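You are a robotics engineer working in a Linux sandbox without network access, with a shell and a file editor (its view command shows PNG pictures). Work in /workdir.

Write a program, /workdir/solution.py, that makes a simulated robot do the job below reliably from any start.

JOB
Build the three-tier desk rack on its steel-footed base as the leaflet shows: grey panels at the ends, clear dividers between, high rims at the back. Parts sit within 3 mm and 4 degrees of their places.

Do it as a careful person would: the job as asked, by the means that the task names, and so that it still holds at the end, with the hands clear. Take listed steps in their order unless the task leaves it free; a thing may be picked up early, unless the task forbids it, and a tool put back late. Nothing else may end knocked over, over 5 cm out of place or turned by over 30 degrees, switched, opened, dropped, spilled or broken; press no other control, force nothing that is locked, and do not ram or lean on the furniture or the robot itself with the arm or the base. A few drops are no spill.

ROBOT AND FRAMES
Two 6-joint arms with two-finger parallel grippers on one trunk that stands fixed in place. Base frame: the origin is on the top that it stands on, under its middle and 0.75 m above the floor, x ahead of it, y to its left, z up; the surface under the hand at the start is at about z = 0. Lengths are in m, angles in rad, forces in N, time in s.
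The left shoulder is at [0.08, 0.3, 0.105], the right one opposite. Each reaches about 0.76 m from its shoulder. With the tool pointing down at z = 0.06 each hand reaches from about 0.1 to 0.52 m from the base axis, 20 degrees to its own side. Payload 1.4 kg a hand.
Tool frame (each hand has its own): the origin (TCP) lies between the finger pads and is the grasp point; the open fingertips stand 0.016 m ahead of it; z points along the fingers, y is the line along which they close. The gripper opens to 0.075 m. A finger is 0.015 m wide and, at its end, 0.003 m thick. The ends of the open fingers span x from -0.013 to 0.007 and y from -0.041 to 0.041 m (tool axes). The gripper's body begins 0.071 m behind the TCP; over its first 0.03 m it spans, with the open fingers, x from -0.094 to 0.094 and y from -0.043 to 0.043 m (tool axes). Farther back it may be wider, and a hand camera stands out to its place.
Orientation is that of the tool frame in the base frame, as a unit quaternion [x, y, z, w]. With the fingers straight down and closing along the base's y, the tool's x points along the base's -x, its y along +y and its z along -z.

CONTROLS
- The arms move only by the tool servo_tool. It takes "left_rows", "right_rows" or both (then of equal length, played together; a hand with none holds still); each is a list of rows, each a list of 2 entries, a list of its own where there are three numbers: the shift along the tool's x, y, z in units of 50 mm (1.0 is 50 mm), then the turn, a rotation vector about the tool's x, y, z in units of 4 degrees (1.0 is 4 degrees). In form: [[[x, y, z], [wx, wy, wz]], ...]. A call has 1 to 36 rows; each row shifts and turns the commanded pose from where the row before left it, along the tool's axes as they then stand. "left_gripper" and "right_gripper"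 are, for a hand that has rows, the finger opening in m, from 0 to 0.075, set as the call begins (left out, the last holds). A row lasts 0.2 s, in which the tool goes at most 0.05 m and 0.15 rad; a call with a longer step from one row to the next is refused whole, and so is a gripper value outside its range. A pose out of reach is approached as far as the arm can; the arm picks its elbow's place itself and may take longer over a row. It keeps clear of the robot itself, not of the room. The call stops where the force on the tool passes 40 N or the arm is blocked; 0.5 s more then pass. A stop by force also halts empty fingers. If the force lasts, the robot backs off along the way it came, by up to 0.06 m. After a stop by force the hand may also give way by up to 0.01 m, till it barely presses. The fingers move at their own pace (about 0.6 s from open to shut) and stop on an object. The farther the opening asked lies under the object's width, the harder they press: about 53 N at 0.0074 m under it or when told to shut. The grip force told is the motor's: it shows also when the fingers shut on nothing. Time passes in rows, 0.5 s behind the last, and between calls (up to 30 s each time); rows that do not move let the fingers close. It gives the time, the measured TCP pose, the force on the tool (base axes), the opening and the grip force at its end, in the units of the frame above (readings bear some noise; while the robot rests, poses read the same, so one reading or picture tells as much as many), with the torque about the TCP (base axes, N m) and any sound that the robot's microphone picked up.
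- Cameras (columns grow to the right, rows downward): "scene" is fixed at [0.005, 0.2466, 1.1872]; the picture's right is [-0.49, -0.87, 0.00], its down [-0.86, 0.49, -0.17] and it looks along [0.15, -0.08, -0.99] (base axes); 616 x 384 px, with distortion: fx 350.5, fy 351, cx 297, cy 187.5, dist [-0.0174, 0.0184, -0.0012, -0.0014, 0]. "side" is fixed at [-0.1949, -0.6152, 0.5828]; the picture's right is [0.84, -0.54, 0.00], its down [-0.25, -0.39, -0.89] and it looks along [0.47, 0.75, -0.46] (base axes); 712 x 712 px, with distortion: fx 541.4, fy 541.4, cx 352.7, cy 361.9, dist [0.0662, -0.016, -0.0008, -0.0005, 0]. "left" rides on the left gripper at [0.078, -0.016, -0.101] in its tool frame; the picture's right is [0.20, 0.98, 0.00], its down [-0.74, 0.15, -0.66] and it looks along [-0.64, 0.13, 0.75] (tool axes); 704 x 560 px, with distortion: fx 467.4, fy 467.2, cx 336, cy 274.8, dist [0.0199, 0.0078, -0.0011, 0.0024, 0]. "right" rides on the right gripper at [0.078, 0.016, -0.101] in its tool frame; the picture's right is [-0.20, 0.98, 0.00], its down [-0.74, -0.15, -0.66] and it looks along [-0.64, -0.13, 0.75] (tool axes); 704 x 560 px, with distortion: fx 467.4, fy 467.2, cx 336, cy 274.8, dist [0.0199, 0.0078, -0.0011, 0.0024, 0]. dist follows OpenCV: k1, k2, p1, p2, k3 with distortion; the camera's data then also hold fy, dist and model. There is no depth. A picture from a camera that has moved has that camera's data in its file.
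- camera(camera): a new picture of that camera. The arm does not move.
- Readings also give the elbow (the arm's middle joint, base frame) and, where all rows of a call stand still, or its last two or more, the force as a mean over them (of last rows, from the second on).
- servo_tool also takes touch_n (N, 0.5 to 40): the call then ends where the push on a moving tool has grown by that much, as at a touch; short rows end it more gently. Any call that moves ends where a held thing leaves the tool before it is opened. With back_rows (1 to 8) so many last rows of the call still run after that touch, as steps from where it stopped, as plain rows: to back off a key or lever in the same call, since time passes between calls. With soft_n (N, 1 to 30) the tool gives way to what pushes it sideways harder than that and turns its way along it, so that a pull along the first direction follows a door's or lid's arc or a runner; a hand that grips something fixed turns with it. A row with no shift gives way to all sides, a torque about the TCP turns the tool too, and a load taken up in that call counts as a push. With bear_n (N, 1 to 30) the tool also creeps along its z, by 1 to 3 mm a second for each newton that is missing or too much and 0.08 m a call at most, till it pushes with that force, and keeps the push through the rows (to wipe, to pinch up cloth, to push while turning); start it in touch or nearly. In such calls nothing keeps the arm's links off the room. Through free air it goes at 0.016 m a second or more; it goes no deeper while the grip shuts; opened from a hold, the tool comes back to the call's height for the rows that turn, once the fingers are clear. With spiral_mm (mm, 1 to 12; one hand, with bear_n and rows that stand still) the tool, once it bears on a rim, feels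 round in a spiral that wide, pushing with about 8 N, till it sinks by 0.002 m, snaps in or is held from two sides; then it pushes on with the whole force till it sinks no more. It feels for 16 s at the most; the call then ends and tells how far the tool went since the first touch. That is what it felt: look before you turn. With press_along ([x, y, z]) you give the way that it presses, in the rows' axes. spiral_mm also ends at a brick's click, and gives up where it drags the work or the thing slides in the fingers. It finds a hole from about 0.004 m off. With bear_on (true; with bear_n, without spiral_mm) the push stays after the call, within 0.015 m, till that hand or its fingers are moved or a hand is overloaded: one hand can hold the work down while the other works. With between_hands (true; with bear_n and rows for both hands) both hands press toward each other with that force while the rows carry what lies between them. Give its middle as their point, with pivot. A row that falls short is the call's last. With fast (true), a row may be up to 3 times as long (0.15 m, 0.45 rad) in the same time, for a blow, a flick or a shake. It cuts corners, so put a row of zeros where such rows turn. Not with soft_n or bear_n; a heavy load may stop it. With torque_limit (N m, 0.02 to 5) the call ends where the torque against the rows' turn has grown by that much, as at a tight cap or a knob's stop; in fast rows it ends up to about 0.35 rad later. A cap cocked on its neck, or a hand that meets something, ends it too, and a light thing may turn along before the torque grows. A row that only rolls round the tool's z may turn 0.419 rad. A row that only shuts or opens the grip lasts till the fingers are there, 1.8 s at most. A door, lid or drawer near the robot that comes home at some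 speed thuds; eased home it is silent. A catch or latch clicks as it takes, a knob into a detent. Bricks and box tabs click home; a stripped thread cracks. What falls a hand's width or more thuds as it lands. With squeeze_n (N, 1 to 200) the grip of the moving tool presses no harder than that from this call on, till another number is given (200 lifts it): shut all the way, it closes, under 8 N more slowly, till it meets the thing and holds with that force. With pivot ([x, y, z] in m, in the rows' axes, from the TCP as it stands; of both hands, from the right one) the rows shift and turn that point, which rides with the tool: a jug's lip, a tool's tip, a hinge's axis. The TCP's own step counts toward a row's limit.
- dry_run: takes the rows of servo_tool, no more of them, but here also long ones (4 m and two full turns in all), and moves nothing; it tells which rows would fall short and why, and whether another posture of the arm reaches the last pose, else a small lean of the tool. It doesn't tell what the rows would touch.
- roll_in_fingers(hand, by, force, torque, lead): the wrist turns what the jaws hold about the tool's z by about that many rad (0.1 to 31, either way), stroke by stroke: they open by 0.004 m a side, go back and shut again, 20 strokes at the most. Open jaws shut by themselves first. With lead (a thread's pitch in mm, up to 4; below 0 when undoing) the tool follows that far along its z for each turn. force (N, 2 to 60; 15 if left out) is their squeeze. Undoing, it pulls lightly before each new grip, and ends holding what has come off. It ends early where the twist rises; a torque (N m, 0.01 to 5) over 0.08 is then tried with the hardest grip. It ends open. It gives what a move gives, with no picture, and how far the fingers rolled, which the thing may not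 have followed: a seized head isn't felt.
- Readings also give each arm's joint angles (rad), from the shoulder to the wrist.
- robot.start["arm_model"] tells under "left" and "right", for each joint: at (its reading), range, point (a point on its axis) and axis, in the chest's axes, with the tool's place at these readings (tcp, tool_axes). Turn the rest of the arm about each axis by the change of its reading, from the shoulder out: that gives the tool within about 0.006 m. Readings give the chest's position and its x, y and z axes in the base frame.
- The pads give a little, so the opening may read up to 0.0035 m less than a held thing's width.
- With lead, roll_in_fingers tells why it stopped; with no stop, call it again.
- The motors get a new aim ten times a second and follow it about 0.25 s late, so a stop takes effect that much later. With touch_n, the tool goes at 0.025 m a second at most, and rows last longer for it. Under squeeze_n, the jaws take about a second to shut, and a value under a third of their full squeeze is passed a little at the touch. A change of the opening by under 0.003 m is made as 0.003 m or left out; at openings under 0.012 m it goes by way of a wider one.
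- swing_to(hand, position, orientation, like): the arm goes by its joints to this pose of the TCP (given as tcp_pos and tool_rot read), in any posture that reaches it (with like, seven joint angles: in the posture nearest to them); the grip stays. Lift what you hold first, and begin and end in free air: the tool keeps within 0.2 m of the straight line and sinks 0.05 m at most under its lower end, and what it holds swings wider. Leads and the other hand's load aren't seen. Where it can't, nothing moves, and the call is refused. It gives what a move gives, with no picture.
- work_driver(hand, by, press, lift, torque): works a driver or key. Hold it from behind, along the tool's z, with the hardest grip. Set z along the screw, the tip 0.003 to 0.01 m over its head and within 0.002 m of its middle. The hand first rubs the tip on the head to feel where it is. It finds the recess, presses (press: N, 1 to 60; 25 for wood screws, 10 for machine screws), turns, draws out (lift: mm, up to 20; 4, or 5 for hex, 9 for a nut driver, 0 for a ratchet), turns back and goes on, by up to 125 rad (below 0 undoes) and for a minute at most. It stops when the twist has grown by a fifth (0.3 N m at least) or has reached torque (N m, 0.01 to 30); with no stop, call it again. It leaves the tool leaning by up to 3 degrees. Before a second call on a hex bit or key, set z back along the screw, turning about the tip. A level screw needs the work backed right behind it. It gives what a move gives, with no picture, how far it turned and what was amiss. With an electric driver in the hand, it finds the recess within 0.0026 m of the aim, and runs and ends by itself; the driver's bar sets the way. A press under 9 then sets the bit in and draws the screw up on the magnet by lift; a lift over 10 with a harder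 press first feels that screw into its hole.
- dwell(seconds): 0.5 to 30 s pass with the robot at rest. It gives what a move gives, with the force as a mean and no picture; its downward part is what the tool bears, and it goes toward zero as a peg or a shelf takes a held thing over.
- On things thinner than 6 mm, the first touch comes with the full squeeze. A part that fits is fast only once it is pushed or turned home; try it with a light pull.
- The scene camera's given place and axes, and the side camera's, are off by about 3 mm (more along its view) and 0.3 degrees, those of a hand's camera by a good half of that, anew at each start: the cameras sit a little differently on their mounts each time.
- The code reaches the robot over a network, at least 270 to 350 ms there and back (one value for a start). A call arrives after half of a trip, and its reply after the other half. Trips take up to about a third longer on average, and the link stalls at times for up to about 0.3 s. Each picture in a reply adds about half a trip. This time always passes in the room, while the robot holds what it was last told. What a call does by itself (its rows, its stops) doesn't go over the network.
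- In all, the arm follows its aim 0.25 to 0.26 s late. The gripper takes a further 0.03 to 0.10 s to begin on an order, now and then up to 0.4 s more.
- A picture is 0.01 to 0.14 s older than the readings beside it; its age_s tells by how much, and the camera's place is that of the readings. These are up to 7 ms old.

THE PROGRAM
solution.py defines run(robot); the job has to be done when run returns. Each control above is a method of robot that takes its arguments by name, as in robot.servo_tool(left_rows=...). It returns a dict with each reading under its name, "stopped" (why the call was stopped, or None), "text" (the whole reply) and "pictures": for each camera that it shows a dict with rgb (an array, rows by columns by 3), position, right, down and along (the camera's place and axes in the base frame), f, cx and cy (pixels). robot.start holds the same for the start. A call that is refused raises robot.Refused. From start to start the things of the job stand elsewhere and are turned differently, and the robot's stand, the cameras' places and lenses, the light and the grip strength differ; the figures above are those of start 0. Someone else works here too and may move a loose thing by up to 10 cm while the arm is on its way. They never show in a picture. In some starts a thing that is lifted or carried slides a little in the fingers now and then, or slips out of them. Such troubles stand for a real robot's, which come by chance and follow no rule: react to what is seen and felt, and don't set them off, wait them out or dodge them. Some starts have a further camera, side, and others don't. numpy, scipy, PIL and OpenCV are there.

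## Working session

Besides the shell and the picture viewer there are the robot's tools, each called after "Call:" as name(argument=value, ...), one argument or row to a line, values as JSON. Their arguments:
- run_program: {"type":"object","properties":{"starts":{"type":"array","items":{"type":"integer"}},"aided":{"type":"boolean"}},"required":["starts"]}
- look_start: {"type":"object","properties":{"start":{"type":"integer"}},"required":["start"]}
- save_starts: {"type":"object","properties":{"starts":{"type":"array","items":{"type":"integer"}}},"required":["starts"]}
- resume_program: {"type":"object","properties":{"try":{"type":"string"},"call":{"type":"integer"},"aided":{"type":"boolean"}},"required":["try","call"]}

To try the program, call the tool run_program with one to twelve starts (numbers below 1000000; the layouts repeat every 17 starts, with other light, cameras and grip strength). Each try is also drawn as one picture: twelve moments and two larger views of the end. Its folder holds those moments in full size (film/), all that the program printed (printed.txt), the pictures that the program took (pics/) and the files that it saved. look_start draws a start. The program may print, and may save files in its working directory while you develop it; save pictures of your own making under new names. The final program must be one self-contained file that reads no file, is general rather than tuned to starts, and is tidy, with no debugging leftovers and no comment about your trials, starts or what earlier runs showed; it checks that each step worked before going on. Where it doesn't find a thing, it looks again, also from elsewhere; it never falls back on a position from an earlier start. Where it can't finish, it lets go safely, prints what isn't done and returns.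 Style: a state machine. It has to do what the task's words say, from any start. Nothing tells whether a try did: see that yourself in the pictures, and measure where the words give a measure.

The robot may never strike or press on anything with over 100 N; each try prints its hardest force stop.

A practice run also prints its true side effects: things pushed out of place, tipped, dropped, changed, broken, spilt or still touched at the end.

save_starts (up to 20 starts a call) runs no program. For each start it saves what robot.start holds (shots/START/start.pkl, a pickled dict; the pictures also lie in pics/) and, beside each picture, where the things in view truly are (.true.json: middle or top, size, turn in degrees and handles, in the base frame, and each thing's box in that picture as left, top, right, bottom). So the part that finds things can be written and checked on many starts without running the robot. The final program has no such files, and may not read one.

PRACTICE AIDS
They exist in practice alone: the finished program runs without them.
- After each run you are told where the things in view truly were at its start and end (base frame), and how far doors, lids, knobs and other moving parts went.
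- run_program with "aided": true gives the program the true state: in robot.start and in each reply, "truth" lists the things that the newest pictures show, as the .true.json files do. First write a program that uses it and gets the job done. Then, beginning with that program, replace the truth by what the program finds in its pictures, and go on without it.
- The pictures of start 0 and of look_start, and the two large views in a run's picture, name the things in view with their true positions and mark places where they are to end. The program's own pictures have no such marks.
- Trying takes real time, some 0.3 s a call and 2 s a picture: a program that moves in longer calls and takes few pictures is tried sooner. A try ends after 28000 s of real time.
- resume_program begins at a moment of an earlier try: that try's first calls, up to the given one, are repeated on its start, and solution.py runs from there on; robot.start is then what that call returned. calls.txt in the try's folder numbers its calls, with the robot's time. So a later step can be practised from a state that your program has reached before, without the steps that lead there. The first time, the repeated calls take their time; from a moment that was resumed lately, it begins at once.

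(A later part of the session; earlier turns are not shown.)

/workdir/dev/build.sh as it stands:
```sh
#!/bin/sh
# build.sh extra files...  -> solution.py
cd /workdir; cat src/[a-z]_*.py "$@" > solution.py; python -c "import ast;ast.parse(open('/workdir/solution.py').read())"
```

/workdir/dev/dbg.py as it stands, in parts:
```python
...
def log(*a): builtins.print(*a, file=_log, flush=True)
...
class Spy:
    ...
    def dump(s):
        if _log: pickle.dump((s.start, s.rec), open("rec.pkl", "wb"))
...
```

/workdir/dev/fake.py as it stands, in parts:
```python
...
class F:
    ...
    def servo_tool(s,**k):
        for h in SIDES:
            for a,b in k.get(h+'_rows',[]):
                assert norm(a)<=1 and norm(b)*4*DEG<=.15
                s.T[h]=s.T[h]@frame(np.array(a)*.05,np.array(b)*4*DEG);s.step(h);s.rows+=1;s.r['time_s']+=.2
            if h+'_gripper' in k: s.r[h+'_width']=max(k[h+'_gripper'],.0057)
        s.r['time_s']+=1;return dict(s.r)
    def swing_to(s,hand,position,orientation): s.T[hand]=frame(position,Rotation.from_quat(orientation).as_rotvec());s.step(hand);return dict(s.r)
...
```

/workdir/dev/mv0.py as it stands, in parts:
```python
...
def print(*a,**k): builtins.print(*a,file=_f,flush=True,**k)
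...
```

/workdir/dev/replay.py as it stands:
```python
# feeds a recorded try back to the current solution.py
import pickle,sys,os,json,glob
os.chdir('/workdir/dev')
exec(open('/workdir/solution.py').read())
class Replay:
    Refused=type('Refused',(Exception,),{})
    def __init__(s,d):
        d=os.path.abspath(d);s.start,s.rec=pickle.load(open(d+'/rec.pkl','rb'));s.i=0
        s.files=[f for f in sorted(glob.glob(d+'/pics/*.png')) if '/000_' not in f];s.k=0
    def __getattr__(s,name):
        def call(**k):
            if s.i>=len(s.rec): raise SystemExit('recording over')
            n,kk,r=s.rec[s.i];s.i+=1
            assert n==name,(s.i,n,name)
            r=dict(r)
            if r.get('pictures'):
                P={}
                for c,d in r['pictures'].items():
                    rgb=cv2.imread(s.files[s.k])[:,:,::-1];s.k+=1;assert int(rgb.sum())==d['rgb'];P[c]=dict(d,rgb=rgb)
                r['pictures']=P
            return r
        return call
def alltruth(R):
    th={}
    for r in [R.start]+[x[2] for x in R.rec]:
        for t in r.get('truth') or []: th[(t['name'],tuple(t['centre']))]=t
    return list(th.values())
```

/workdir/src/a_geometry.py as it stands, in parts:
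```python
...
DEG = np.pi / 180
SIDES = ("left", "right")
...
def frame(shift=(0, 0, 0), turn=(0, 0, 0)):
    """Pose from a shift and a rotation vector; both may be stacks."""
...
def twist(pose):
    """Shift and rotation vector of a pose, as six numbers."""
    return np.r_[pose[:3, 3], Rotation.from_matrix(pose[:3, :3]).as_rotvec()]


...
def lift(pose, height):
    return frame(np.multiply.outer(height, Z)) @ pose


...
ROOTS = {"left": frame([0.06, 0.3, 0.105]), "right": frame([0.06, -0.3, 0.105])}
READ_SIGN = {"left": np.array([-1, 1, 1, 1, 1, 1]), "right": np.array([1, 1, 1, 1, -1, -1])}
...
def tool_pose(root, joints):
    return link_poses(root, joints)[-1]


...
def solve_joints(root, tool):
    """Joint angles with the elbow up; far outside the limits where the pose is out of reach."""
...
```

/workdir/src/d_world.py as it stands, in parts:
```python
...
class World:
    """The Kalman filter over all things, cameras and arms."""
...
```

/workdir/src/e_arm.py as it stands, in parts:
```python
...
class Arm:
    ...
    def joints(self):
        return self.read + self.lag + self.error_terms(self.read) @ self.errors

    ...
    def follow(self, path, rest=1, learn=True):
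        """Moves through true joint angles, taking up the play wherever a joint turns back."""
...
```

```bash
cd /workdir; grep -v "fit " runs/010_start3/log.txt | cut -c1-190 | sed -n '1,150p'
```

```text
== survey  #0 t0 real 0
   #2 t4 l n9 at [0.2951 0.3    0.2232] miss [ -1.8   0.0   0.5 |  0.14 -0.29  0.07] dq [ -2 -10   6  -1   3   2] F [0.9, -1.1, 2.2] w 0.0750
   #3 t10 l n14 at [0.207  0.4706 0.3355] miss [ -0.5   0.6   3.2 |  1.11 -0.22  0.09] dq [  1  -7  -1 -11   3  -2] F [2.2, -1.2, -2.7] w 0.0750
   #5 t14 r n9 at [ 0.2938 -0.301   0.2237] miss [ -3.0  -1.0   1.0 | -0.12  0.06 -0.10] dq [-3 -8  1  8 -1  2] F [1.2, 0.9, 3.4] w 0.0750
   #6 t18 r n9 at [ 0.1898 -0.1173  0.331 ] miss [ -2.3   0.4  -1.3 |  0.05  0.13  0.36] dq [ 7 -6  8 -1  1 -2] F [-0.2, -0.6, -2.7] w 0.0750
   #11 t23 l n10 at [0.2886 0.3104 0.3323] miss [  3.8  -2.3  -0.1 | -1.28  0.49 -0.99] dq [  1  22 -11   6 -25  -2] F [0.0, 0.9, 0.1] w 0.0750
   #13 t29 l n11 at [0.2047 0.1375 0.3318] miss [ -2.6   2.7  -1.7 |  0.97 -0.84 -0.07] dq [-11 -13   6   4  23  -8] F [-0.2, 0.1, 2.0] w 0.0750
   #15 t32 r n2 at [ 0.1962 -0.1164  0.331 ] miss [  4.1   1.4  -1.3 | -0.24  0.37 -0.24] dq [-7 14 -2 -4  2  2] F [-0.8, 0.2, -1.9] w 0.0750
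== choose  #16 t32 real 62
#### move base by left lean 0 grip [0.    0.049 0.046] q 0.30 to [0.296 0.197 0.008] 146 on None
== approach  #16 t32 real 76
   #17 t48 l n10 at [0.2609 0.2073 0.124 ] miss [ -0.2   0.6  -0.4 |  0.22  0.11  0.92] dq [ 3  2  0  1  2 13] F [0.5, -0.5, 2.1] w 0.0281
   -> rel [  2.1  -1.5 -65.4 | -0.82 -0.33 -1.54] doubt [1.6 1.7 2.1]
      true ([0.295, 0.242, 0.029], 136.0, 0, 'est', array([0.2951, 0.2421, 0.0286]))
   #19 t52 l n3 at [0.2598 0.2071 0.0889] miss [ -1.2   0.2  -1.6 |  0.15  0.68  0.15] dq [ 1  8  1  3 -3  1] F [-1.3, -1.0, 2.3] w 0.0281
   #20 t54 l n1 at [0.2607 0.207  0.0893] miss [ -0.2   0.1  -1.1 | -0.17  0.02 -0.15] dq [ 1 -1  6 -5 -3 -4] F [2.8, -2.6, 0.5] w 0.0281
   -> rel [  0.4   0.1 -34.5 |  0.01  0.03 -0.08] doubt [1.5 1.6 2. ]
      true ([0.295, 0.242, 0.029], 136.0, 0, 'est', array([0.295 , 0.242 , 0.0287]))
   #22 t57 l n2 at [0.2608 0.2078 0.0789] miss [ -0.0   0.8   0.3 |  0.10  0.00 -0.14] dq [ 1 -1  0  2  2 -4] F [0.3, 0.1, 2.1] w 0.0281
   -> rel [  0.2  -0.2 -24.1 | -0.17  0.01  0.17] doubt [1.5 1.6 2. ]
      true ([0.295, 0.242, 0.029], 136.0, 0, 'est', array([0.295 , 0.242 , 0.0287]))
   #24 t61 l n3 at [0.2613 0.2074 0.054 ] miss [  0.4   0.5  -0.6 | -0.13  0.05  0.16] dq [ 4  1  1 -3 -2 -2] F [1.0, -1.0, 1.7] w 0.0281
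== grasp  #24 t61 real 122
== carry  #25 t63 real 126
   #26 t67 l n12 at [0.2629 0.2065 0.1214] miss [  1.9   0.3  -2.3 |  0.04  0.33  0.12] dq [ 6 11 -1 -4 -2 -4] F [-0.1, -1.4, -9.1] w 0.0059
   -> off [ 24.3 -37.4  67.9 |  1.19  0.29 -10.48] doubt  in hand [  0.3   0.0  -0.8 |  0.36 -0.02 -0.01]
      true ([0.297, 0.241, 0.096], 136.0, 1, 'est', array([0.2966, 0.2416, 0.0965]))
   #28 t71 l n4 at [0.2684 0.1532 0.1237] miss [ -0.6  -2.4  -0.0 | -0.45 -0.25 -0.29] dq [-6 -4  4 -7 -4  1] F [-3.6, 2.6, -9.3] w 0.0059
== seat  #28 t71 real 148
   -> off [ -0.6   3.7  69.0 |  0.20  0.14 -0.38] doubt  in hand [  0.3   0.0  -0.8 |  0.39 -0.02 -0.01]
      true ([0.295, 0.192, 0.098], 146.0, 0, 'est', array([0.2944, 0.1932, 0.0976]))
   #30 t75 l n6 at [0.2725 0.1544 0.0641] miss [  3.4  -1.2   0.4 | -0.30 -0.79  0.23] dq [  2  -1  -3 -10   3   2] F [-0.4, -1.1, -6.1] w 0.0059
   #31 t76 l n1 at [0.2691 0.1541 0.0633] miss [  0.1  -1.5  -0.4 | -0.01 -0.11 -0.22] dq [-5  2 -1 -3  1  1] F [0.6, 0.6, -5.6] w 0.0059
   #32 t79 l n5 at [0.2707 0.1534 0.0541] miss [  1.6  -2.2   5.4 | -0.46 -0.28  0.01] dq [ -1  -5 -18  14  -4   1] F [0.7, -3.6, 1.0] w 0.0059
== release  #32 t79 real 169
   #33 t80 l n1 at [0.2705 0.1531 0.0537] miss [  0.2  -0.8  -0.6 | -0.17  0.05 -0.00] dq [ 0  2  0 -3 -3  0] F [-0.8, -0.4, 4.1] w 0.0059
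   #35 t85 l n12 at [0.2695 0.1539 0.121 ] miss [ -0.7   1.0  -1.7 |  0.05  0.77  0.18] dq [ 5  6  1  4 -7 -3] F [-1.2, -0.2, -2.5] w 0.0277
== check  #35 t85 real 179
   -> off [ -2.3   0.2   0.0 |  0.19 -0.15  0.64] doubt  in hand 
      true ([0.299, 0.196, 0.029], 147.0, 0, 'est', array([0.2978, 0.1952, 0.0286]))
== choose  #36 t85 real 184
#### move panel5 by right lean 30 grip [-0.    -0.017  0.026] q 0.22 to [0.402 0.127 0.069] -33 on base
== approach  #36 t85 real 184
   #37 t92 r n7 at [ 0.2747 -0.185   0.1506] miss [ -1.4   0.4  -0.4 | -0.01  0.21 -0.08] dq [ 4  0  0  4 -1 -6] F [-1.3, 0.5, 1.3] w 0.0279
   -> rel [-30.1   0.7 -59.8 | -0.60 -0.12 -0.13] doubt [1.7 2.2 1.8]
      true ([0.293, -0.185, 0.055], -90.0, 0, 'est', array([ 0.2932, -0.1854,  0.055 ]))
   #39 t96 r n4 at [ 0.2752 -0.1854  0.117 ] miss [ -1.1  -0.2  -0.0 |  0.06  0.04  0.02] dq [ 1 -4  2  2  1 -1] F [-1.0, 1.1, 1.4] w 0.0279
   -> rel [-17.9  -1.3 -30.9 |  0.06 -0.03  0.03] doubt [1.6 2.1 1.7]
      true ([0.293, -0.185, 0.055], -90.0, 0, 'est', array([ 0.2933, -0.1854,  0.0549]))
   #41 t98 r n2 at [ 0.2765 -0.1861  0.1048] miss [  0.1  -0.8  -0.2 |  0.05 -0.24 -0.34] dq [-1 -4  4 -3 -3 -4] F [0.2, -1.0, 1.9] w 0.0279
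   -> rel [-11.7   0.5 -20.1 | -0.08 -0.22 -0.07] doubt [1.6 2.1 1.7]
      true ([0.293, -0.185, 0.055], -90.0, 0, 'est', array([ 0.2934, -0.1854,  0.0549]))
   #43 t101 r n3 at [ 0.2767 -0.1852  0.0815] miss [  0.3   0.1   0.5 |  0.24  0.21 -0.21] dq [-4  2 -4  3  5 -2] F [-0.4, 1.1, 1.9] w 0.0279
== grasp  #43 t101 real 214
== carry  #44 t103 real 217
   #45 t107 r n12 at [ 0.2775 -0.1844  0.1499] miss [  0.3  -0.2  -1.5 |  0.01  0.14 -0.10] dq [-2  2  4 -4  2  0] F [-0.6, -1.6, -3.6] w 0.0051
   -> off [ 80.0 -321.8  52.7 |  0.39  0.89 -57.52] doubt [1.4 2.3 2.8] in hand [  0.9  -0.1   0.0 | -0.45 -0.26  0.04]
      true (array([  78.6, -323.6,   53.6]), 'yaw', np.float64(-58.0), 'tilt', 1)
   #47 t114 l n13 at [0.2721 0.3346 0.3361] miss [ -2.0  -3.4   1.9 |  0.25 -0.63 -0.48] dq [-10 -13   3  -2   0   2] F [0.9, -1.3, -2.7] w 0.0277
   route right corners 4 gaps [35.  9.] goal [0.88 0.94 0.46 1.23 0.05 0.1 ] 0.2s
   #48 t122 r n31 at [0.3988 0.123  0.138 ] miss [ -0.1   0.7   6.7 |  0.63 -0.55  0.46] dq [  1  -6 -12   4   3   7] F [-5.3, -5.5, -3.3] w 0.0051
== align  #48 t122 real 262
   -> off [ -0.6   9.2  32.8 | -0.30 -0.67  0.71] doubt [0.9 1.8 2.6] in hand [  1.2  -0.1  -0.2 | -0.25  0.16  0.06]
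      true (array([-1.4,  7.1, 33.6]), 'yaw', np.float64(1.0), 'tilt', 1)
   #50 t128 l n8 at [0.289  0.1772 0.1521] miss [ -0.2   1.5  -3.7 |  0.20  0.82  0.22] dq [ 5  9  5  2  2 -2] F [-0.4, 0.6, 1.9] w 0.0277
   -> off [ -0.9   8.7  33.5 | -0.18 -0.71  0.60] doubt [0.7 0.7 1. ] in hand [  1.2  -0.1  -0.5 | -0.25  0.08  0.10]
      true (array([-1.4,  7.1, 33.6]), 'yaw', np.float64(1.0), 'tilt', 1)
   #52 t131 r n1 at [0.3935 0.1183 0.1076] miss [ -0.7   4.0 -23.4 | -1.02  1.81  0.26] dq [  2  36  20 -23  13  -4] F [5.2, 7.6, 1.6] w 0.0051
   #53 t132 r n3 at [0.3976 0.1128 0.1294] miss [  3.4  -1.5  -1.6 | -0.40 -0.46 -0.20] dq [-3  5 -3 -2 -9  5] F [6.2, 7.5, 3.2] w 0.0051
   #54 t134 r n1 at [0.3953 0.1131 0.1263] miss [  1.1  -1.2  -4.7 | -0.57 -0.14 -0.09] dq [  0  -2  21 -13  -8   3] F [7.4, 7.9, 2.6] w 0.0051
   #55 t135 r n1 at [0.3936 0.1145 0.1272] miss [ -0.6   0.2  -3.9 | -0.57 -0.03 -0.02] dq [ 4  3  8 -4 -8  0] F [-2.6, -2.8, -4.2] w 0.0051
   -> off [ -0.4  -0.1  32.6 | -0.40 -0.49  0.18] doubt [0.6 0.9 1.1] in hand [  1.3  -0.1  -0.7 | -0.16  0.16  0.15]
      true (array([-1. , -0.9, 32.6]), 'yaw', np.float64(0.0), 'tilt', 1)
   -> off [ -0.5  -0.1  32.7 | -0.43 -0.49  0.15] doubt [0.5 0.5 0.8] in hand [  1.3  -0.1  -0.7 | -0.17  0.20  0.17]
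      true (array([-1.5, -0.1, 32.6]), 'yaw', np.float64(0.0), 'tilt', 1)
   #58 t139 r n2 at [0.394  0.115  0.1145] miss [ -0.2   1.0  -1.2 | -0.14  0.55  0.04] dq [  0  18 -29  19   6  -2] F [7.1, 7.2, 2.6] w 0.0051
   #59 t140 r n1 at [0.3939 0.1149 0.1147] miss [ -0.3   0.8  -1.1 |  0.03  0.38  0.08] dq [  0   9 -12   7   6  -1] F [6.5, 8.6, 2.8] w 0.0051
   #60 t142 r n1 at [0.3946 0.1143 0.1146] miss [  0.4   0.2  -1.1 | -0.15  0.18 -0.08] dq [  0   9 -12   7   0  -1] F [5.2, 6.1, 1.6] w 0.0051
   #61 t143 r n1 at [0.3946 0.1143 0.1146] miss [  0.4   0.2  -1.1 | -0.15  0.18 -0.08] dq [  0   9 -12   7   0  -1] F [5.2, 6.2, 0.0] w 0.0051
   -> off [  4.4  -0.2  18.5 | -0.34  0.09 -0.47] doubt [0.5 0.7 0.9] in hand [  1.3  -0.0  -0.8 | -0.14  0.24  0.20]
      true (array([ 3.5, -0.4, 17.6]), 'yaw', np.float64(-1.0), 'tilt', 0)
   -> off [  4.4  -0.3  18.7 | -0.35  0.08 -0.48] doubt [0.5 0.5 0.7] in hand [  1.3  -0.0  -0.9 | -0.13  0.25  0.20]
      true (array([ 3.5, -0.4, 18.6]), 'yaw', np.float64(-1.0), 'tilt', 0)
   #64 t147 r n1 at [0.3928 0.1144 0.1183] miss [ -1.5   0.5   2.7 |  0.45 -0.46  0.07] dq [  3 -19  27 -19  -2  -1] F [4.2, 5.4, 1.8] w 0.0051
   #65 t148 r n1 at [0.3899 0.1153 0.1176] miss [ -4.3   1.5   1.9 |  0.68  0.36  0.53] dq [  4 -17  25 -13  14  -1] F [0.7, 1.9, -0.9] w 0.0051
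   #66 t150 r n1 at [0.3929 0.114  0.12  ] miss [ -1.3   0.2   4.3 |  0.44 -0.31  0.16] dq [  2 -14  11  -6   1   1] F [-4.3, -3.5, -3.3] w 0.0051
   #67 t151 r n1 at [0.3936 0.1129 0.1257] miss [ -0.7  -1.0  10.1 |  0.42 -0.61 -0.03] dq [  1 -13 -15  15  -4   0] F [-4.6, -4.8, -3.8] w 0.0051
   -> off [  2.4  -0.9  30.8 |  0.72 -0.25 -0.26] doubt [0.5 0.7 0.8] in hand [  1.4  -0.0  -1.0 | -0.11  0.27  0.20]
      true (array([ 1.8, -1.5, 30.6]), 'yaw', np.float64(0.0), 'tilt', 1)
   -> off [  2.4  -1.0  30.9 |  0.70 -0.24 -0.27] doubt [0.5 0.4 0.6] in hand [  1.3  -0.0  -1.0 | -0.12  0.28  0.21]
      true (array([ 1.8, -1.5, 30.6]), 'yaw', np.float64(0.0), 'tilt', 1)
   #70 t155 r n2 at [0.3955 0.1124 0.1131] miss [  1.3  -1.3  -2.7 | -0.31  0.19 -0.29] dq [-3  5  0  1 -2 -1] F [-0.3, -2.3, 0.0] w 0.0051
   #71 t156 r n1 at [0.3952 0.1122 0.1132] miss [  1.0  -1.5  -2.5 | -0.27  0.14 -0.16] dq [-3  1  7 -3 -1  1] F [4.0, 4.8, 1.2] w 0.0051
   #72 t157 r n1 at [0.3942 0.1133 0.1143] miss [  0.0  -0.4  -1.4 | -0.24 -0.03  0.21] dq [ 0  1  3 -1 -1  5] F [1.6, 1.5, -1.8] w 0.0051
   #73 t158 r n1 at [0.3939 0.1137 0.1171] miss [ -0.3  -0.0   1.3 | -0.06  0.03  0.17] dq [  0   3 -11  10   1   3] F [-0.3, -0.9, -3.1] w 0.0051
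   -> off [ -3.5  -0.4  20.1 | -0.30 -0.03  0.57] doubt [0.5 0.6 0.7] in hand [  1.3  -0.0  -1.0 | -0.11  0.30  0.23]
      true (array([-4.6, -0.9, 19.6]), 'yaw', np.float64(0.0), 'tilt', 0)
   -> off [ -3.7  -0.2  20.1 | -0.28 -0.12  0.61] doubt [0.4 0.4 0.6] in hand [  1.3  -0.0  -1.0 | -0.10  0.30  0.21]
      true (array([-4.6, -0.9, 19.6]), 'yaw', np.float64(0.0), 'tilt', 0)
   #76 t163 r n1 at [0.3979 0.1115 0.1129] miss [  3.7  -2.2  -2.9 |  0.03  0.17 -0.57] dq [-8  2  7 -8  2 -3] F [5.4, 6.4, 1.7] w 0.0051
   #77 t164 r n1 at [0.3928 0.1147 0.1126] miss [ -1.4   1.0  -3.1 | -0.18  0.18  0.14] dq [ 3  2  7 -5  0 -1] F [-0.7, 0.4, -3.6] w 0.0051
   #78 t165 r n1 at [0.393  0.1147 0.1143] miss [ -1.2   1.0  -1.5 | -0.11  0.08  0.17] dq [ 3  2  1 -1  0  0] F [-0.5, 1.0, -3.7] w 0.0051
   #79 t166 r n1 at [0.394  0.1142 0.1146] miss [ -0.2   0.5  -1.1 | -0.06  0.05  0.06] dq [ 1  2  0 -1  0  0] F [0.8, 0.9, -2.8] w 0.0051
   -> off [  3.4  -0.4  18.8 | -0.16 -0.04 -0.39] doubt [0.5 0.6 0.7] in hand [  1.4  -0.0  -1.1 | -0.09  0.31  0.22]
      true (array([ 2.6, -1. , 18.6]), 'yaw', np.float64(-1.0), 'tilt', 0)
   -> off [  3.7  -0.5  19.6 | -0.12 -0.04 -0.41] doubt [0.4 0.4 0.5] in hand [  1.3  -0.0  -1.2 | -0.08  0.30  0.22]
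      true (array([ 2.6, -1. , 19.6]), 'yaw', np.float64(-1.0), 'tilt', 0)
== seat  #81 t166 real 399
   #82 t172 r n9 at [0.3955 0.1109 0.1121] miss [  1.2  -2.9  22.3 |  0.99 -1.86 -0.44] dq [ -1 -39 -10  15 -16   1] F [1.6, 1.0, 4.7] w 0.0051
   -> off [  2.8  -1.6  17.6 |  1.48 -1.29 -0.30] doubt [0.5 1.4 1.5] in hand [  1.5  -0.0  -1.3 | -0.07  0.55  0.23]
      true (array([ 1.8, -1.5, 16.6]), 'yaw', np.float64(0.0), 'tilt', 2)
   -> off [  2.7  -0.9  17.2 |  1.49 -1.20 -0.22] doubt [0.4 0.5 0.7] in hand [  1.2  -0.0  -0.8 | -0.16  0.56  0.22]
      true (array([ 1.8, -1.5, 16.6]), 'yaw', np.float64(0.0), 'tilt', 2)
== carry  #84 t172 real 419
   #85 t178 r n7 at [0.3931 0.1092 0.1622] miss [ -1.9  -1.7  14.2 |  0.99 -0.83  0.10] dq [  0 -26  -6   9   1   1] F [-4.9, -7.1, -4.6] w 0.0051
   -> off [  1.3  -3.7  68.5 |  2.70 -1.34 -0.10] doubt [0.7 1.  1.2] in hand [  1.2  -0.0  -0.8 | -0.16  0.57  0.22]
      true (array([ 0.7, -3.4, 67.6]), 'yaw', np.float64(0.0), 'tilt', 3)
   #87 t181 r n5 at [0.3979 0.1193 0.1439] miss [ -1.6  -2.2  12.6 |  0.73 -0.67 -0.38] dq [  0 -26   1   7  -4  -6] F [-3.9, -6.1, -2.6] w 0.0051
== align  #87 t181 real 436
   -> off [ -0.2   7.3  48.9 |  0.83 -0.26 -0.25] doubt [0.6 1.1 1.1] in hand [  1.3  -0.0  -0.8 | -0.17  0.68  0.21]
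      true (array([-1.4,  7.1, 48.6]), 'yaw', np.float64(-1.0), 'tilt', 1)
   -> off [ -0.3   7.6  48.6 |  1.16 -0.29 -0.28] doubt [0.5 0.5 0.7] in hand [  1.3  -0.0  -0.6 | -0.14  0.36  0.22]
      true (array([-1.4,  7.1, 48.6]), 'yaw', np.float64(0.0), 'tilt', 1)
   #90 t186 r n2 at [0.3945 0.1152 0.1119] miss [  0.5   2.1 -19.7 | -0.60  1.42  0.14] dq [ -2  16  45 -37  13  -2] F [0.0, 2.9, -2.9] w 0.0051
   #91 t187 r n2 at [0.3941 0.1119 0.133 ] miss [  0.1  -1.2   1.3 | -0.46  0.08 -0.10] dq [  0  14 -34  27  -4   1] F [1.3, 1.7, -2.7] w 0.0051
   #92 t188 r n1 at [0.3936 0.1113 0.1332] miss [ -0.4  -1.8   1.6 | -0.50  0.11 -0.10] dq [  0  10 -28  26  -4   1] F [4.2, 5.3, 0.5] w 0.0051
   #93 t189 r n1 at [0.3948 0.1128 0.1338] miss [  0.8  -0.2   2.1 |  0.22 -0.45 -0.09] dq [ 0 -9 10 -9 -4  1] F [7.3, 7.4, 2.6] w 0.0051
   -> off [ -1.0   0.2  36.6 |  0.27 -0.39  0.16] doubt [0.5 0.7 0.8] in hand [  1.5  -0.0  -0.7 | -0.13  0.38  0.22]
      true (array([-1.5, -0.1, 36.6]), 'yaw', np.float64(0.0), 'tilt', 1)
   -> off [ -1.1   0.7  36.5 |  0.30 -0.42  0.17] doubt [0.5 0.4 0.6] in hand [  1.3  -0.0  -0.6 | -0.13  0.35  0.21]
      true (array([-1.5, -0.1, 36.6]), 'yaw', np.float64(0.0), 'tilt', 1)
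   #96 t194 r n2 at [0.395  0.1121 0.117 ] miss [  1.1  -0.7   0.6 |  0.20 -0.07 -0.33] dq [-3 -4  6 -6 -1 -3] F [6.0, 8.3, 1.4] w 0.0051
   #97 t195 r n1 at [0.3927 0.1135 0.1172] miss [ -1.2   0.7   0.8 |  0.10  0.07  0.08] dq [ 2 -1 -1  2  2 -1] F [-2.7, -2.6, -4.6] w 0.0051
   #98 t196 r n1 at [0.396  0.1138 0.1236] miss [  2.1   1.0   7.3 |  0.68 -0.67 -0.03] dq [ -2  -1 -22   7  -1   1] F [-0.8, -1.3, -1.9] w 0.0051
   #99 t198 r n1 at [0.3935 0.1127 0.1115] miss [ -0.4  -0.1  -4.8 | -0.13  0.09 -0.33] dq [  1  -6  30 -21  -4  -6] F [3.6, 4.3, 1.5] w 0.0051
   -> off [ -0.7  -0.3  14.4 | -0.28  0.05 -0.14] doubt [0.5 0.7 0.8] in hand [  1.3  -0.0  -0.6 | -0.14  0.34  0.22]
      true (array([-1.8, -1.5, 13.6]), 'yaw', np.float64(0.0), 'tilt', 0)
   -> off [ -0.8  -0.4  14.3 | -0.32  0.04 -0.13] doubt [0.4 0.4 0.6] in hand [  1.4  -0.0  -0.6 | -0.14  0.36  0.21]
      true (array([-1.8, -1.5, 13.6]), 'yaw', np.float64(0.0), 'tilt', 0)
== seat  #101 t198 real 497
   #102 t204 r n7 at [0.3917 0.114  0.0968] miss [ -2.2   1.2   6.1 |  0.68  0.26  0.24] dq [ 1 -8 -9 10 11 -3] F [4.3, 7.1, 3.8] w 0.0051
   -> off [  0.4  -0.9   0.3 |  0.21  0.61 -0.03] doubt [0.5 1.6 1.5] in hand [  1.7  -0.0  -0.8 | -0.14  0.42  0.22]
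      true (array([-0.4, -1.8, -0.4]), 'yaw', np.float64(0.0), 'tilt', 1)
   -> off [  0.5  -0.7   0.6 |  0.35  0.61 -0.04] doubt [0.4 0.6 0.8] in hand [  1.4  -0.0  -1.0 | -0.14  0.28  0.22]
      true (array([-0.4, -1.8, -0.4]), 'yaw', np.float64(0.0), 'tilt', 1)
== release  #104 t204 real 517
   #105 t208 r n1 at [0.3943 0.1124 0.0969] miss [  0.1   0.5   1.0 |  0.20 -0.07 -0.01] dq [ 0 -1  0 -2  1 -1] F [2.3, 3.5, 1.1] w 0.0051
   #107 t212 r n6 at [0.3899 0.1095 0.1321] miss [ -4.0  -2.6  -0.7 | -0.30  0.31  0.21] dq [  2 -24  44 -12   1   1] F [-5.2, -6.5, -4.6] w 0.0281
== check  #107 t212 real 532
   -> off [  0.1  -1.2  -0.4 |  0.41  0.25 -0.06] doubt [0.6 1.4 0.9] in hand 
```

View /workdir/runs/010_start3/film.png

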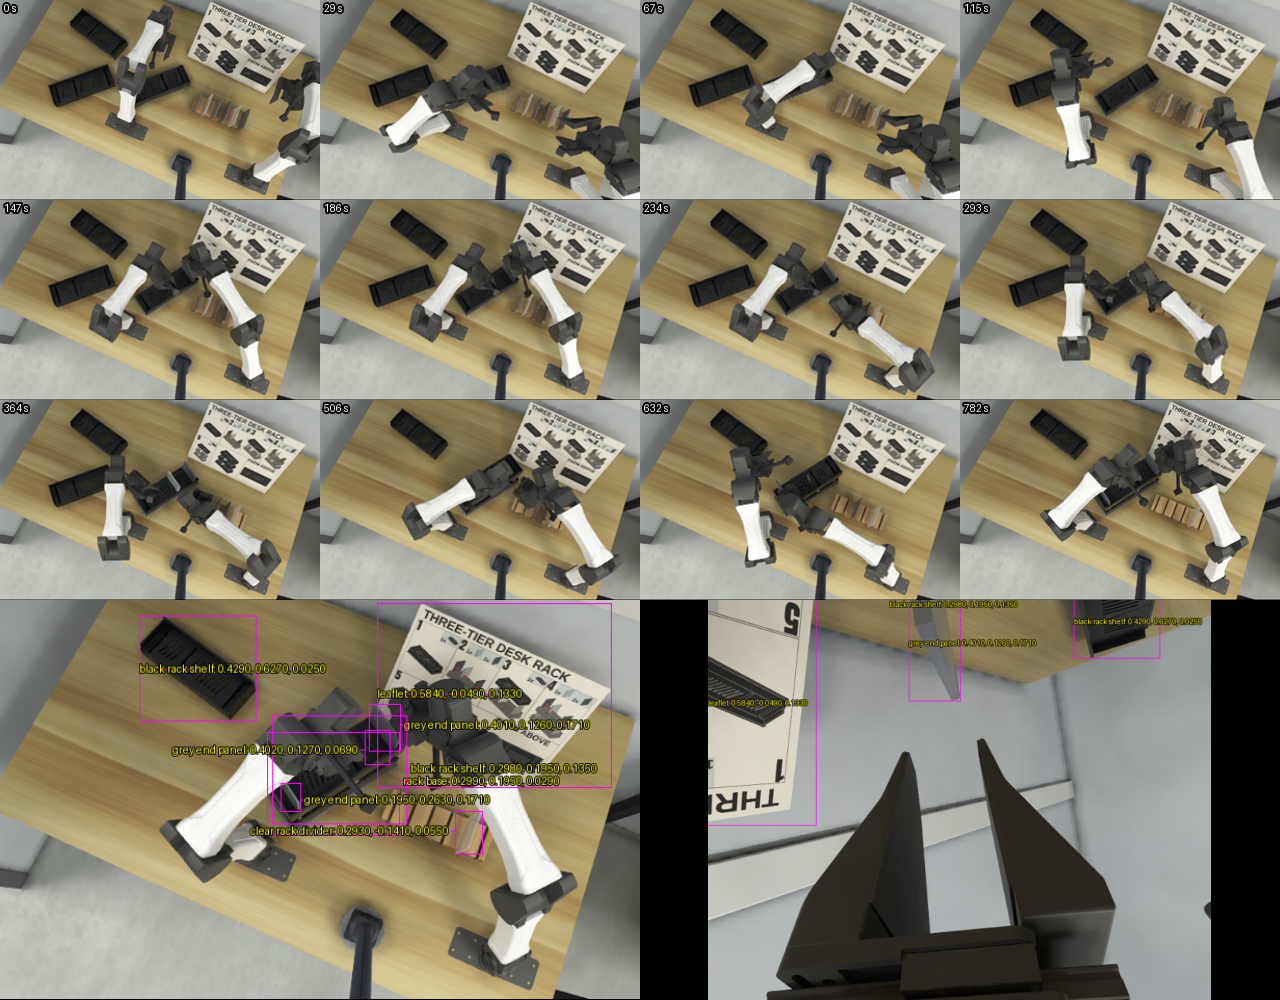

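```bash
cd /workdir/dev; cat > t27.py <<'E'
from replay import *
d=sys.argv[1];lo,hi=int(sys.argv[2]),int(sys.argv[3])
start,rec=pickle.load(open(d+'/rec.pkl','rb'));T={};last={}
for i,(n,k,r) in enumerate(rec):
    if n=='swing_to': T[k['hand']]=frame(k['position'],Rotation.from_quat(k['orientation']).as_rotvec())
    if n=='servo_tool':
        for h in SIDES:
            if h+'_rows' in k:
                for a,b in k[h+'_rows']: T[h]=T[h]@frame(np.array(a)*.05,np.array(b)*4*DEG)
                aim=solve_joints(ROOTS[h],T[h]);read=(np.array(r[h+'_joint angles'])[[0,1,3,4,5,6]]-[0,0,0,0,np.pi/2,0])*READ_SIGN[h]
                f=lambda v:' '.join('%4d'%np.clip(x,-999,999) for x in np.round(v*1000))
                if lo<=i+1<=hi and h in last: print('%3d %s n%2d q %s | daim %s | dread %s | aim-read %s'%(i+1,h[0],len(k[h+'_rows']),read.round(2),f(aim-last[h][0]),f(read-last[h][1]),f(aim-read)))
                last[h]=aim,read
E
python t27.py ../runs/010_start3 36 110
```

```text
 37 r n15 q [ 0.58 -0.37  2.06  1.01 -0.29 -0.52] | daim  -13  220  447 -344 -515  999 | dread   -3  218  417 -339 -494  999 | aim-read  -12    8   12  -18  -12   15
 39 r n 5 q [ 0.57 -0.36  2.18  0.89 -0.29 -0.51] | daim   -9   11  116 -120   -4    3 | dread  -12    7  118 -120   -3    5 | aim-read   -9   11   10  -18  -14   13
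 41 r n 3 q [ 0.58 -0.36  2.23  0.83 -0.3  -0.52] | daim   24    3   46  -50    1  -21 | dread   14    1   49  -54   -4   -5 | aim-read    1   14    7  -14   -8   -3
 43 r n 4 q [ 0.56 -0.34  2.31  0.74 -0.29 -0.52] | daim  -26   14   85  -97   27    1 | dread  -20   16   81  -93   11    0 | aim-read   -5   11   12  -17    8   -2
 44 r n 5 q [ 0.56 -0.34  2.31  0.74 -0.28 -0.52] | daim    0    0    0    0    0    0 | dread    0    0    1   -5    3   -2 | aim-read   -5   11   11  -12    5    0
 45 r n13 q [ 0.56 -0.35  2.04  1.01 -0.28 -0.52] | daim   -1   -5 -311  301    4   -3 | dread   -1   -2 -272  276    2    0 | aim-read   -5    9  -28   13    6   -3
 47 l n29 q [ 0.5  -0.62  1.65  1.38 -0.17  1.66] | daim  999 -735  -41   34 -194  999 | dread  999 -754  -40   27 -185  999 | aim-read   15   -1  -18   18  -15    6
 48 r n33 q [0.89 0.94 0.45 1.24 0.04 0.11] | daim  332  999 -999  191  324  637 | dread  324  999 -999  226  323  627 | aim-read    3   15  -12  -22    8    7
 50 l n14 q [-0.12 -0.27  2.07  1.08 -0.35  1.17] | daim -639  361  447 -329 -180 -508 | dread -616  351  419 -297 -180 -491 | aim-read   -8   10   10  -15  -15  -11
 52 r n 2 q [0.87 0.88 0.65 1.13 0.06 0.1 ] | daim  -31 -119  211  -81   11  -22 | dread  -19  -66  206 -106   21  -11 | aim-read   -8  -38   -8    3   -3   -4
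 53 r n 4 q [0.86 0.84 0.63 1.15 0.04 0.11] | daim   -1  -15  -41   38  -32   18 | dread   -5  -31  -23   21  -26    9 | aim-read   -4  -22  -26   20   -9    5
 54 r n 2 q [0.88 0.84 0.65 1.14 0.04 0.11] | daim   26   -4   31    2   25  -16 | dread   17   -7   24  -11    5   -2 | aim-read    5  -19  -19   33   11   -8
 55 r n 2 q [0.88 0.84 0.64 1.15 0.04 0.1 ] | daim    0   15  -29   12    7   -3 | dread    4    5  -13    9    0   -3 | aim-read    2   -9  -35   36   18   -8
 58 r n 3 q [0.87 0.82 0.74 1.08 0.06 0.1 ] | daim  -27  -54  146 -121    8   -4 | dread  -18  -26   99  -73   14   -5 | aim-read   -7  -38   12  -12   12   -7
 59 r n 2 q [0.87 0.81 0.76 1.06 0.05 0.1 ] | daim    0   -9   15  -10  -27   15 | dread    0   -9   17  -12   -2    1 | aim-read   -7  -37   10  -10  -12    7
 60 r n 2 q [0.87 0.81 0.76 1.06 0.05 0.1 ] | daim    0   -8   11   -7   -6    1 | dread    0    0    0    0   -7    0 | aim-read   -7  -45   20  -17  -12    8
 61 r n 2 q [0.87 0.81 0.76 1.06 0.05 0.1 ] | daim    0   -8   11   -7    0    1 | dread    0    0    0    0    0    0 | aim-read   -6  -53   31  -23  -12    9
 64 r n 2 q [0.89 0.78 0.8  1.04 0.04 0.1 ] | daim   30   -8   10   -7   -1    1 | dread   23  -28   39  -27   -3    0 | aim-read    1  -33    2   -3  -10   10
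 65 r n 2 q [0.88 0.78 0.79 1.04 0.06 0.1 ] | daim  -25   28  -42   46   32    1 | dread  -14    2   -2    6   19    0 | aim-read  -10   -7  -37   37    3   11
 66 r n 2 q [0.87 0.78 0.78 1.05 0.05 0.1 ] | daim   -3   16  -23   12  -30    1 | dread   -2    3  -14    7  -16    2 | aim-read  -11    6  -46   42  -11   10
 67 r n 2 q [0.87 0.79 0.75 1.07 0.04 0.1 ] | daim   -2   13  -10    6   -1    0 | dread   -1    2  -26   21   -5    0 | aim-read  -11   17  -30   26   -7   10
 70 r n 3 q [0.88 0.8  0.77 1.06 0.05 0.1 ] | daim   27   12   55  -55   21   -1 | dread   12   18   16  -14    4   -2 | aim-read    3   11    9  -14   10   11
 71 r n 2 q [0.88 0.8  0.78 1.05 0.05 0.1 ] | daim    3  -31    0   -1    2    1 | dread    0   -4    7   -4    1    2 | aim-read    6  -16    2  -12   11   10
 72 r n 2 q [0.89 0.8  0.77 1.06 0.05 0.1 ] | daim    3   -1  -46   44    1   -1 | dread    3    0   -4    2    0    4 | aim-read    5  -18  -40   30   11    6
 73 r n 2 q [0.89 0.8  0.76 1.07 0.05 0.1 ] | daim    0   -1   -2    0    1  -19 | dread    0    2  -14   10    2   -2 | aim-read    5  -21  -28   21   10  -11
 76 r n 2 q [0.86 0.8  0.78 1.05 0.05 0.1 ] | daim  -35   -4   52  -50   -1   -5 | dread  -29   -2   18  -17    2   -7 | aim-read   -1  -23    5  -12    7   -9
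 77 r n 2 q [0.88 0.8  0.78 1.05 0.05 0.1 ] | daim   29   -2  -42   42  -22   19 | dread   26    0    0    3   -5    2 | aim-read    2  -25  -37   27  -10    8
 78 r n 2 q [0.87 0.8  0.77 1.06 0.05 0.1 ] | daim  -23   -2   -7    5    0    1 | dread  -14    0   -6    4    0    1 | aim-read   -7  -27  -38   28  -10    8
 79 r n 2 q [0.87 0.8  0.77 1.06 0.05 0.1 ] | daim   -3   -2   -1    1    0    0 | dread   -2    0   -1    0    0    0 | aim-read   -8  -29  -38   29  -10    8
 82 r n11 q [0.88 0.73 0.92 0.94 0.03 0.1 ] | daim   30  -32  200 -167   20    0 | dread   16  -71  148 -112  -16    2 | aim-read    7   10   14  -26   26    6
 85 r n 8 q [0.88 0.78 0.64 1.16 0.03 0.1 ] | daim   -5   61 -327  258  -20    3 | dread   -2   47 -281  213    2    4 | aim-read    4   24  -32   19    4    5
 87 r n 7 q [0.88 0.92 0.44 1.25 0.04 0.09] | daim   -3  144 -206   90   20  -22 | dread    2  143 -199   89   12  -12 | aim-read    0   25  -38   20   12   -5
 90 r n 3 q [0.87 0.85 0.69 1.11 0.06 0.1 ] | daim  -26 -125  246 -132    5   21 | dread  -18  -68  248 -134   19    5 | aim-read   -8  -31  -40   22   -2   11
 91 r n 3 q [0.88 0.85 0.61 1.18 0.04 0.1 ] | daim   26   -8  -58   55  -28    2 | dread   16   -2  -79   64  -21    3 | aim-read    2  -38  -19   12   -9   10
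 92 r n 2 q [0.88 0.85 0.61 1.18 0.04 0.1 ] | daim    0  -13   42  -40   20   -1 | dread    0   -4    6   -1    2    0 | aim-read    2  -46   18  -26    9    9
 93 r n 2 q [0.88 0.83 0.65 1.14 0.05 0.1 ] | daim    0   -9   25  -23    5   -1 | dread    0  -19   38  -35    2    0 | aim-read    3  -37    5  -15   13    8
 96 r n 3 q [0.86 0.79 0.78 1.05 0.05 0.1 ] | daim  -29  -33  126  -86    6  -20 | dread  -19  -36  131  -91    5   -5 | aim-read   -7  -34    0  -10   14   -6
 97 r n 2 q [0.88 0.79 0.78 1.06 0.05 0.1 ] | daim   27   30  -44   41    0   20 | dread   19    3   -7    7    2    2 | aim-read    1   -7  -37   25   12   11
 98 r n 2 q [0.87 0.79 0.75 1.06 0.05 0.1 ] | daim  -24    1    1  -39  -23    1 | dread  -17    0  -21    5   -6    3 | aim-read   -7   -6  -15  -19   -6   10
 99 r n 2 q [0.88 0.79 0.81 1.03 0.04 0.09] | daim   23    1   60   -6    1  -20 | dread   17   -5   52  -28   -3   -7 | aim-read   -1    0   -7    3   -2   -4
102 r n 9 q [0.87 0.76 0.92 0.94 0.06 0.1 ] | daim  -23  -54  131 -108   21   17 | dread  -12  -32  119  -96   16    2 | aim-read  -11  -22    5   -9    3   12
105 r n 2 q [0.87 0.76 0.92 0.94 0.06 0.1 ] | daim    5   10    2  -13    4   -4 | dread    0    0    0   -2    1    0 | aim-read   -6  -13    7  -20    6    8
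106 r n 3 q [0.87 0.76 0.92 0.94 0.06 0.1 ] | daim    0    0    0    0    0    0 | dread    2    0    0    2    0    0 | aim-read   -8  -13    7  -22    6    8
107 r n 7 q [0.87 0.79 0.71 1.12 0.06 0.1 ] | daim    3   88 -268  237    3    0 | dread   -2   37 -211  182    2    2 | aim-read   -3   38  -50   33    7    5
109 r n16 q [ 1.13  0.11  1.68  1.03 -0.62 -1.  ] | daim  261 -749  999 -112 -708 -999 | dread  256 -688  962  -91 -686 -999 | aim-read    2  -23   10   12  -15   -5
```

```bash
cd /workdir; grep -v "fit " runs/010_start14/log.txt | cut -c1-170 | grep "####\|^== \(align\|seat\|check\)\|TROUB\|route" | head -70; grep -A3 "^== check" runs/010_start14/log.txt | grep -v "^--" | cut -c1-150 | head -0
cat > dev/e8.py <<'E'
def run(robot):
    spy = Spy(robot); world = World(spy); L, R = world.arms["left"], world.arms["right"]
    which = int(abs(spy.start["left_tcp_pos"][0]) * 1e4) % 1
    Q = {"left": np.array([0.6, 0.6, 0.78, 1.0, 0.05, 0.1]), "right": np.array([-0.1, -0.1, 1.7, 1.1, 0.05, 0.1])}
    try:
        for arm in (L, R):
            arm.follow(np.linspace(arm.joints(), [0, -0.25, 1.65, 1.35, 0, 0], 8)[1:], 0); arm.follow(np.linspace(arm.joints(), Q[arm.side], 12)[1:], 1)
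        T = {a.side: tool_pose(a.nominal, a.aim) for a in (L, R)}
        def go(poses, tag, rest=1):
            k = {}
            for h in SIDES:
                rows = []
                for P in poses[h]:
                    s = twist(inv(T[h]) @ P); T[h] = P; rows.append([(s[:3] / .05).tolist(), (s[3:] / 4 / DEG).tolist()])
                k[h + "_rows"] = rows + [[[0, 0, 0], [0, 0, 0]]] * rest
            r = spy.servo_tool(**k); out = tag
            for h in SIDES:
                read = (np.array(r[h + "_joint angles"])[[0, 1, 3, 4, 5, 6]] - [0, 0, 0, 0, np.pi / 2, 0]) * READ_SIGN[h]
                P = frame(r[h + "_tcp_pos"], Rotation.from_quat(r[h + "_tool_rot"]).as_rotvec())
                out += " | %s d %s" % (" ".join("%4d" % x for x in np.round((solve_joints(ROOTS[h], T[h]) - read) * 1000)), " ".join("%5.1f" % x for x in (P[:3, 3] - T[h][:3, 3]) * 1000))
            log(out)
        J = lambda dq: {h: [tool_pose(ROOTS[h], Q[h] + d) for d in dq] for h in SIDES}
        E = np.eye(6)
        for j, step in ((0, .001), (2, .002), (5, .003)):
            go(J([-.04 * E[j], -.02 * E[j], 0 * E[j]]), "pre%d" % j)
            for i in range(1, 11): go(J([i * step * E[j]]), "j%d %2d" % (j, i), 0)
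        rng = np.random.default_rng(1); base = {h: tool_pose(ROOTS[h], Q[h]) for h in SIDES}
        for tag, heights, side in (("fast", (.04, .04, .02, 0), .02), ("slow", (.04, .04, .03, .02, .012, .006, .002, 0), .02)):
            for i in range(8):
                off = frame(rng.uniform(-.002, .002, 3))
                go({h: [tool_pose(ROOTS[h], solve_joints(ROOTS[h], lift(off @ base[h], z)) - z / .04 * side * np.array([1, 0, 0, 0, 1.3, 1.3])) for z in heights] for h in SIDES}, tag)
        for i in range(4):
            off = frame(rng.uniform(-.002, .002, 3))
            go({h: [tool_pose(ROOTS[h], solve_joints(ROOTS[h], lift(off @ base[h], z)) - z / .04 * .02 * np.array([1, 0, 0, 0, 1.3, 1.3])) for z in (.04, .04)] for h in SIDES}, "up")
            for h in SIDES:
                T[h] = off @ base[h]; t = spy.time; spy.swing_to(hand=h, position=T[h][:3, 3].tolist(), orientation=Rotation.from_matrix(T[h][:3, :3]).as_quat().tolist())
            go({h: [] for h in SIDES}, "swing %.1fs" % (spy.time - t))
    finally:
        spy.dump(); log("real", time.time() - _t0)
E
dev/build.sh dev/dbg.py dev/e8.py; cd dev; python fake.py 0 | tail -3; python -c "
from replay import *
for h,q in (('left',[0.6, 0.6, 0.78, 1.0, 0.05, 0.1]),('right',[-0.1, -0.1, 1.7, 1.1, 0.05, 0.1])): print(tool_pose(ROOTS[h],np.array(q))[:3,3])"
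```

```text
#### move base by right lean 20 grip [0.    0.049 0.046] q 0.29 to [ 0.354 -0.122  0.008] -78 on None
== seat  #32 t82 real 171
== check  #41 t99 real 209
#### move panel0 by right lean 20 grip [-0.    -0.012  0.026] q 0.28 to [ 0.329 -0.003  0.068] -78 on base
== align  #58 t135 real 283
== seat  #87 t174 real 402
== align  #93 t189 real 442
== seat  #125 t230 real 578
== align  #131 t247 real 623
== seat  #145 t265 real 687
== check  #151 t280 real 725
#### move panel4 by right lean 10 grip [-0.    -0.006  0.026] q 0.29 to [ 0.349 -0.089  0.069] -78 on base
   route right corners 3 gaps [34. 34.] goal [ 0.61  0.32  1.25  1.44 -0.04 -0.39] 0.8s
== align  #164 t314 real 810
== seat  #183 t346 real 932
== check  #189 t364 real 982
#### move panel3 by right lean 10 grip [-0.    -0.006  0.026] q 0.29 to [ 0.384 -0.246  0.069] -78 on base
   route right corners 4 gaps [37. 35.] goal [0.15 0.17 1.46 1.35 0.02 0.06] 1.0s
== align  #205 t399 real 1073
   route left corners 3 gaps [49. 48.] goal [-1.05  0.41  1.2   0.87 -0.04  0.12] 0.1s
== seat  #217 t416 real 1140
== check  #223 t431 real 1181
#### move shelf0 by left lean 48 grip [-0.043  0.049  0.045] q 0.19 to [ 0.357 -0.125  0.108] -78 on base
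   route left corners 5 gaps [ 26. -13.] goal [-0.72  0.42  1.22  0.78 -0.47 -0.45] 1.0s
== align  #236 t466 real 1280
   route right corners 3 gaps [-3. 70.] goal [ 0.39 -0.36  1.7   1.4   0.2   0.33] 0.1s
== seat  #256 t499 real 1413
== align  #262 t517 real 1469
== seat  #293 t565 real 1637
== align  #299 t583 real 1680
== seat  #329 t626 real 1812
== check  #335 t642 real 1851
#### move panel1 by right lean 30 grip [-0.    -0.017  0.026] q 0.27 to [ 0.349 -0.089  0.172] -78 on shelf0
   route right corners 3 gaps [35. 34.] goal [ 0.72  0.08  1.19  1.41 -0.24 -0.45] 0.1s
== align  #353 t685 real 1957
== seat  #383 t739 real 2156
== check  #389 t759 real 2208
#### move panel2 by right lean 40 grip [-0.    -0.022  0.026] q 0.28 to [ 0.33  -0.001  0.172] -78 on shelf0
   route right corners 4 gaps [46. 34.] goal [ 1.03  0.15  1.16  1.3  -0.48 -0.68] 0.9s
== align  #404 t802 real 2314
!! TROUBLE no clear way for the left arm
j5  9 |   -3    0   -5    0   -2   10 d -99.7 -308.8 -113.0 |   -3    0   -4    0   -2   10 d  34.9  32.7 -57.3
j5 10 |   -3    0   -5    0   -2   10 d -99.7 -308.7 -113.0 |   -3    0   -4    0   -2   10 d  34.9  32.8 -57.3
real 0.1792144775390625
[0.4971 0.6037 0.2241]
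[ 0.3621 -0.3264  0.1845]Traceback (most recent call last):
  File "/workdir/dev/fake.py", line 36, in <module>
    run(F(sys.argv[1]))
    ~~~^^^^^^^^^^^^^^^^
  File "<string>", line 1570, in run
  File "<string>", line 1555, in go
  File "<string>", line 1489, in call
  File "/workdir/dev/fake.py", line 20, in servo_tool
    assert norm(a)<=1 and norm(b)*4*DEG<=.15
           ^^^^^^^^^^^^^^^^^^^^^^^^^^^^^^^^^
AssertionError
```

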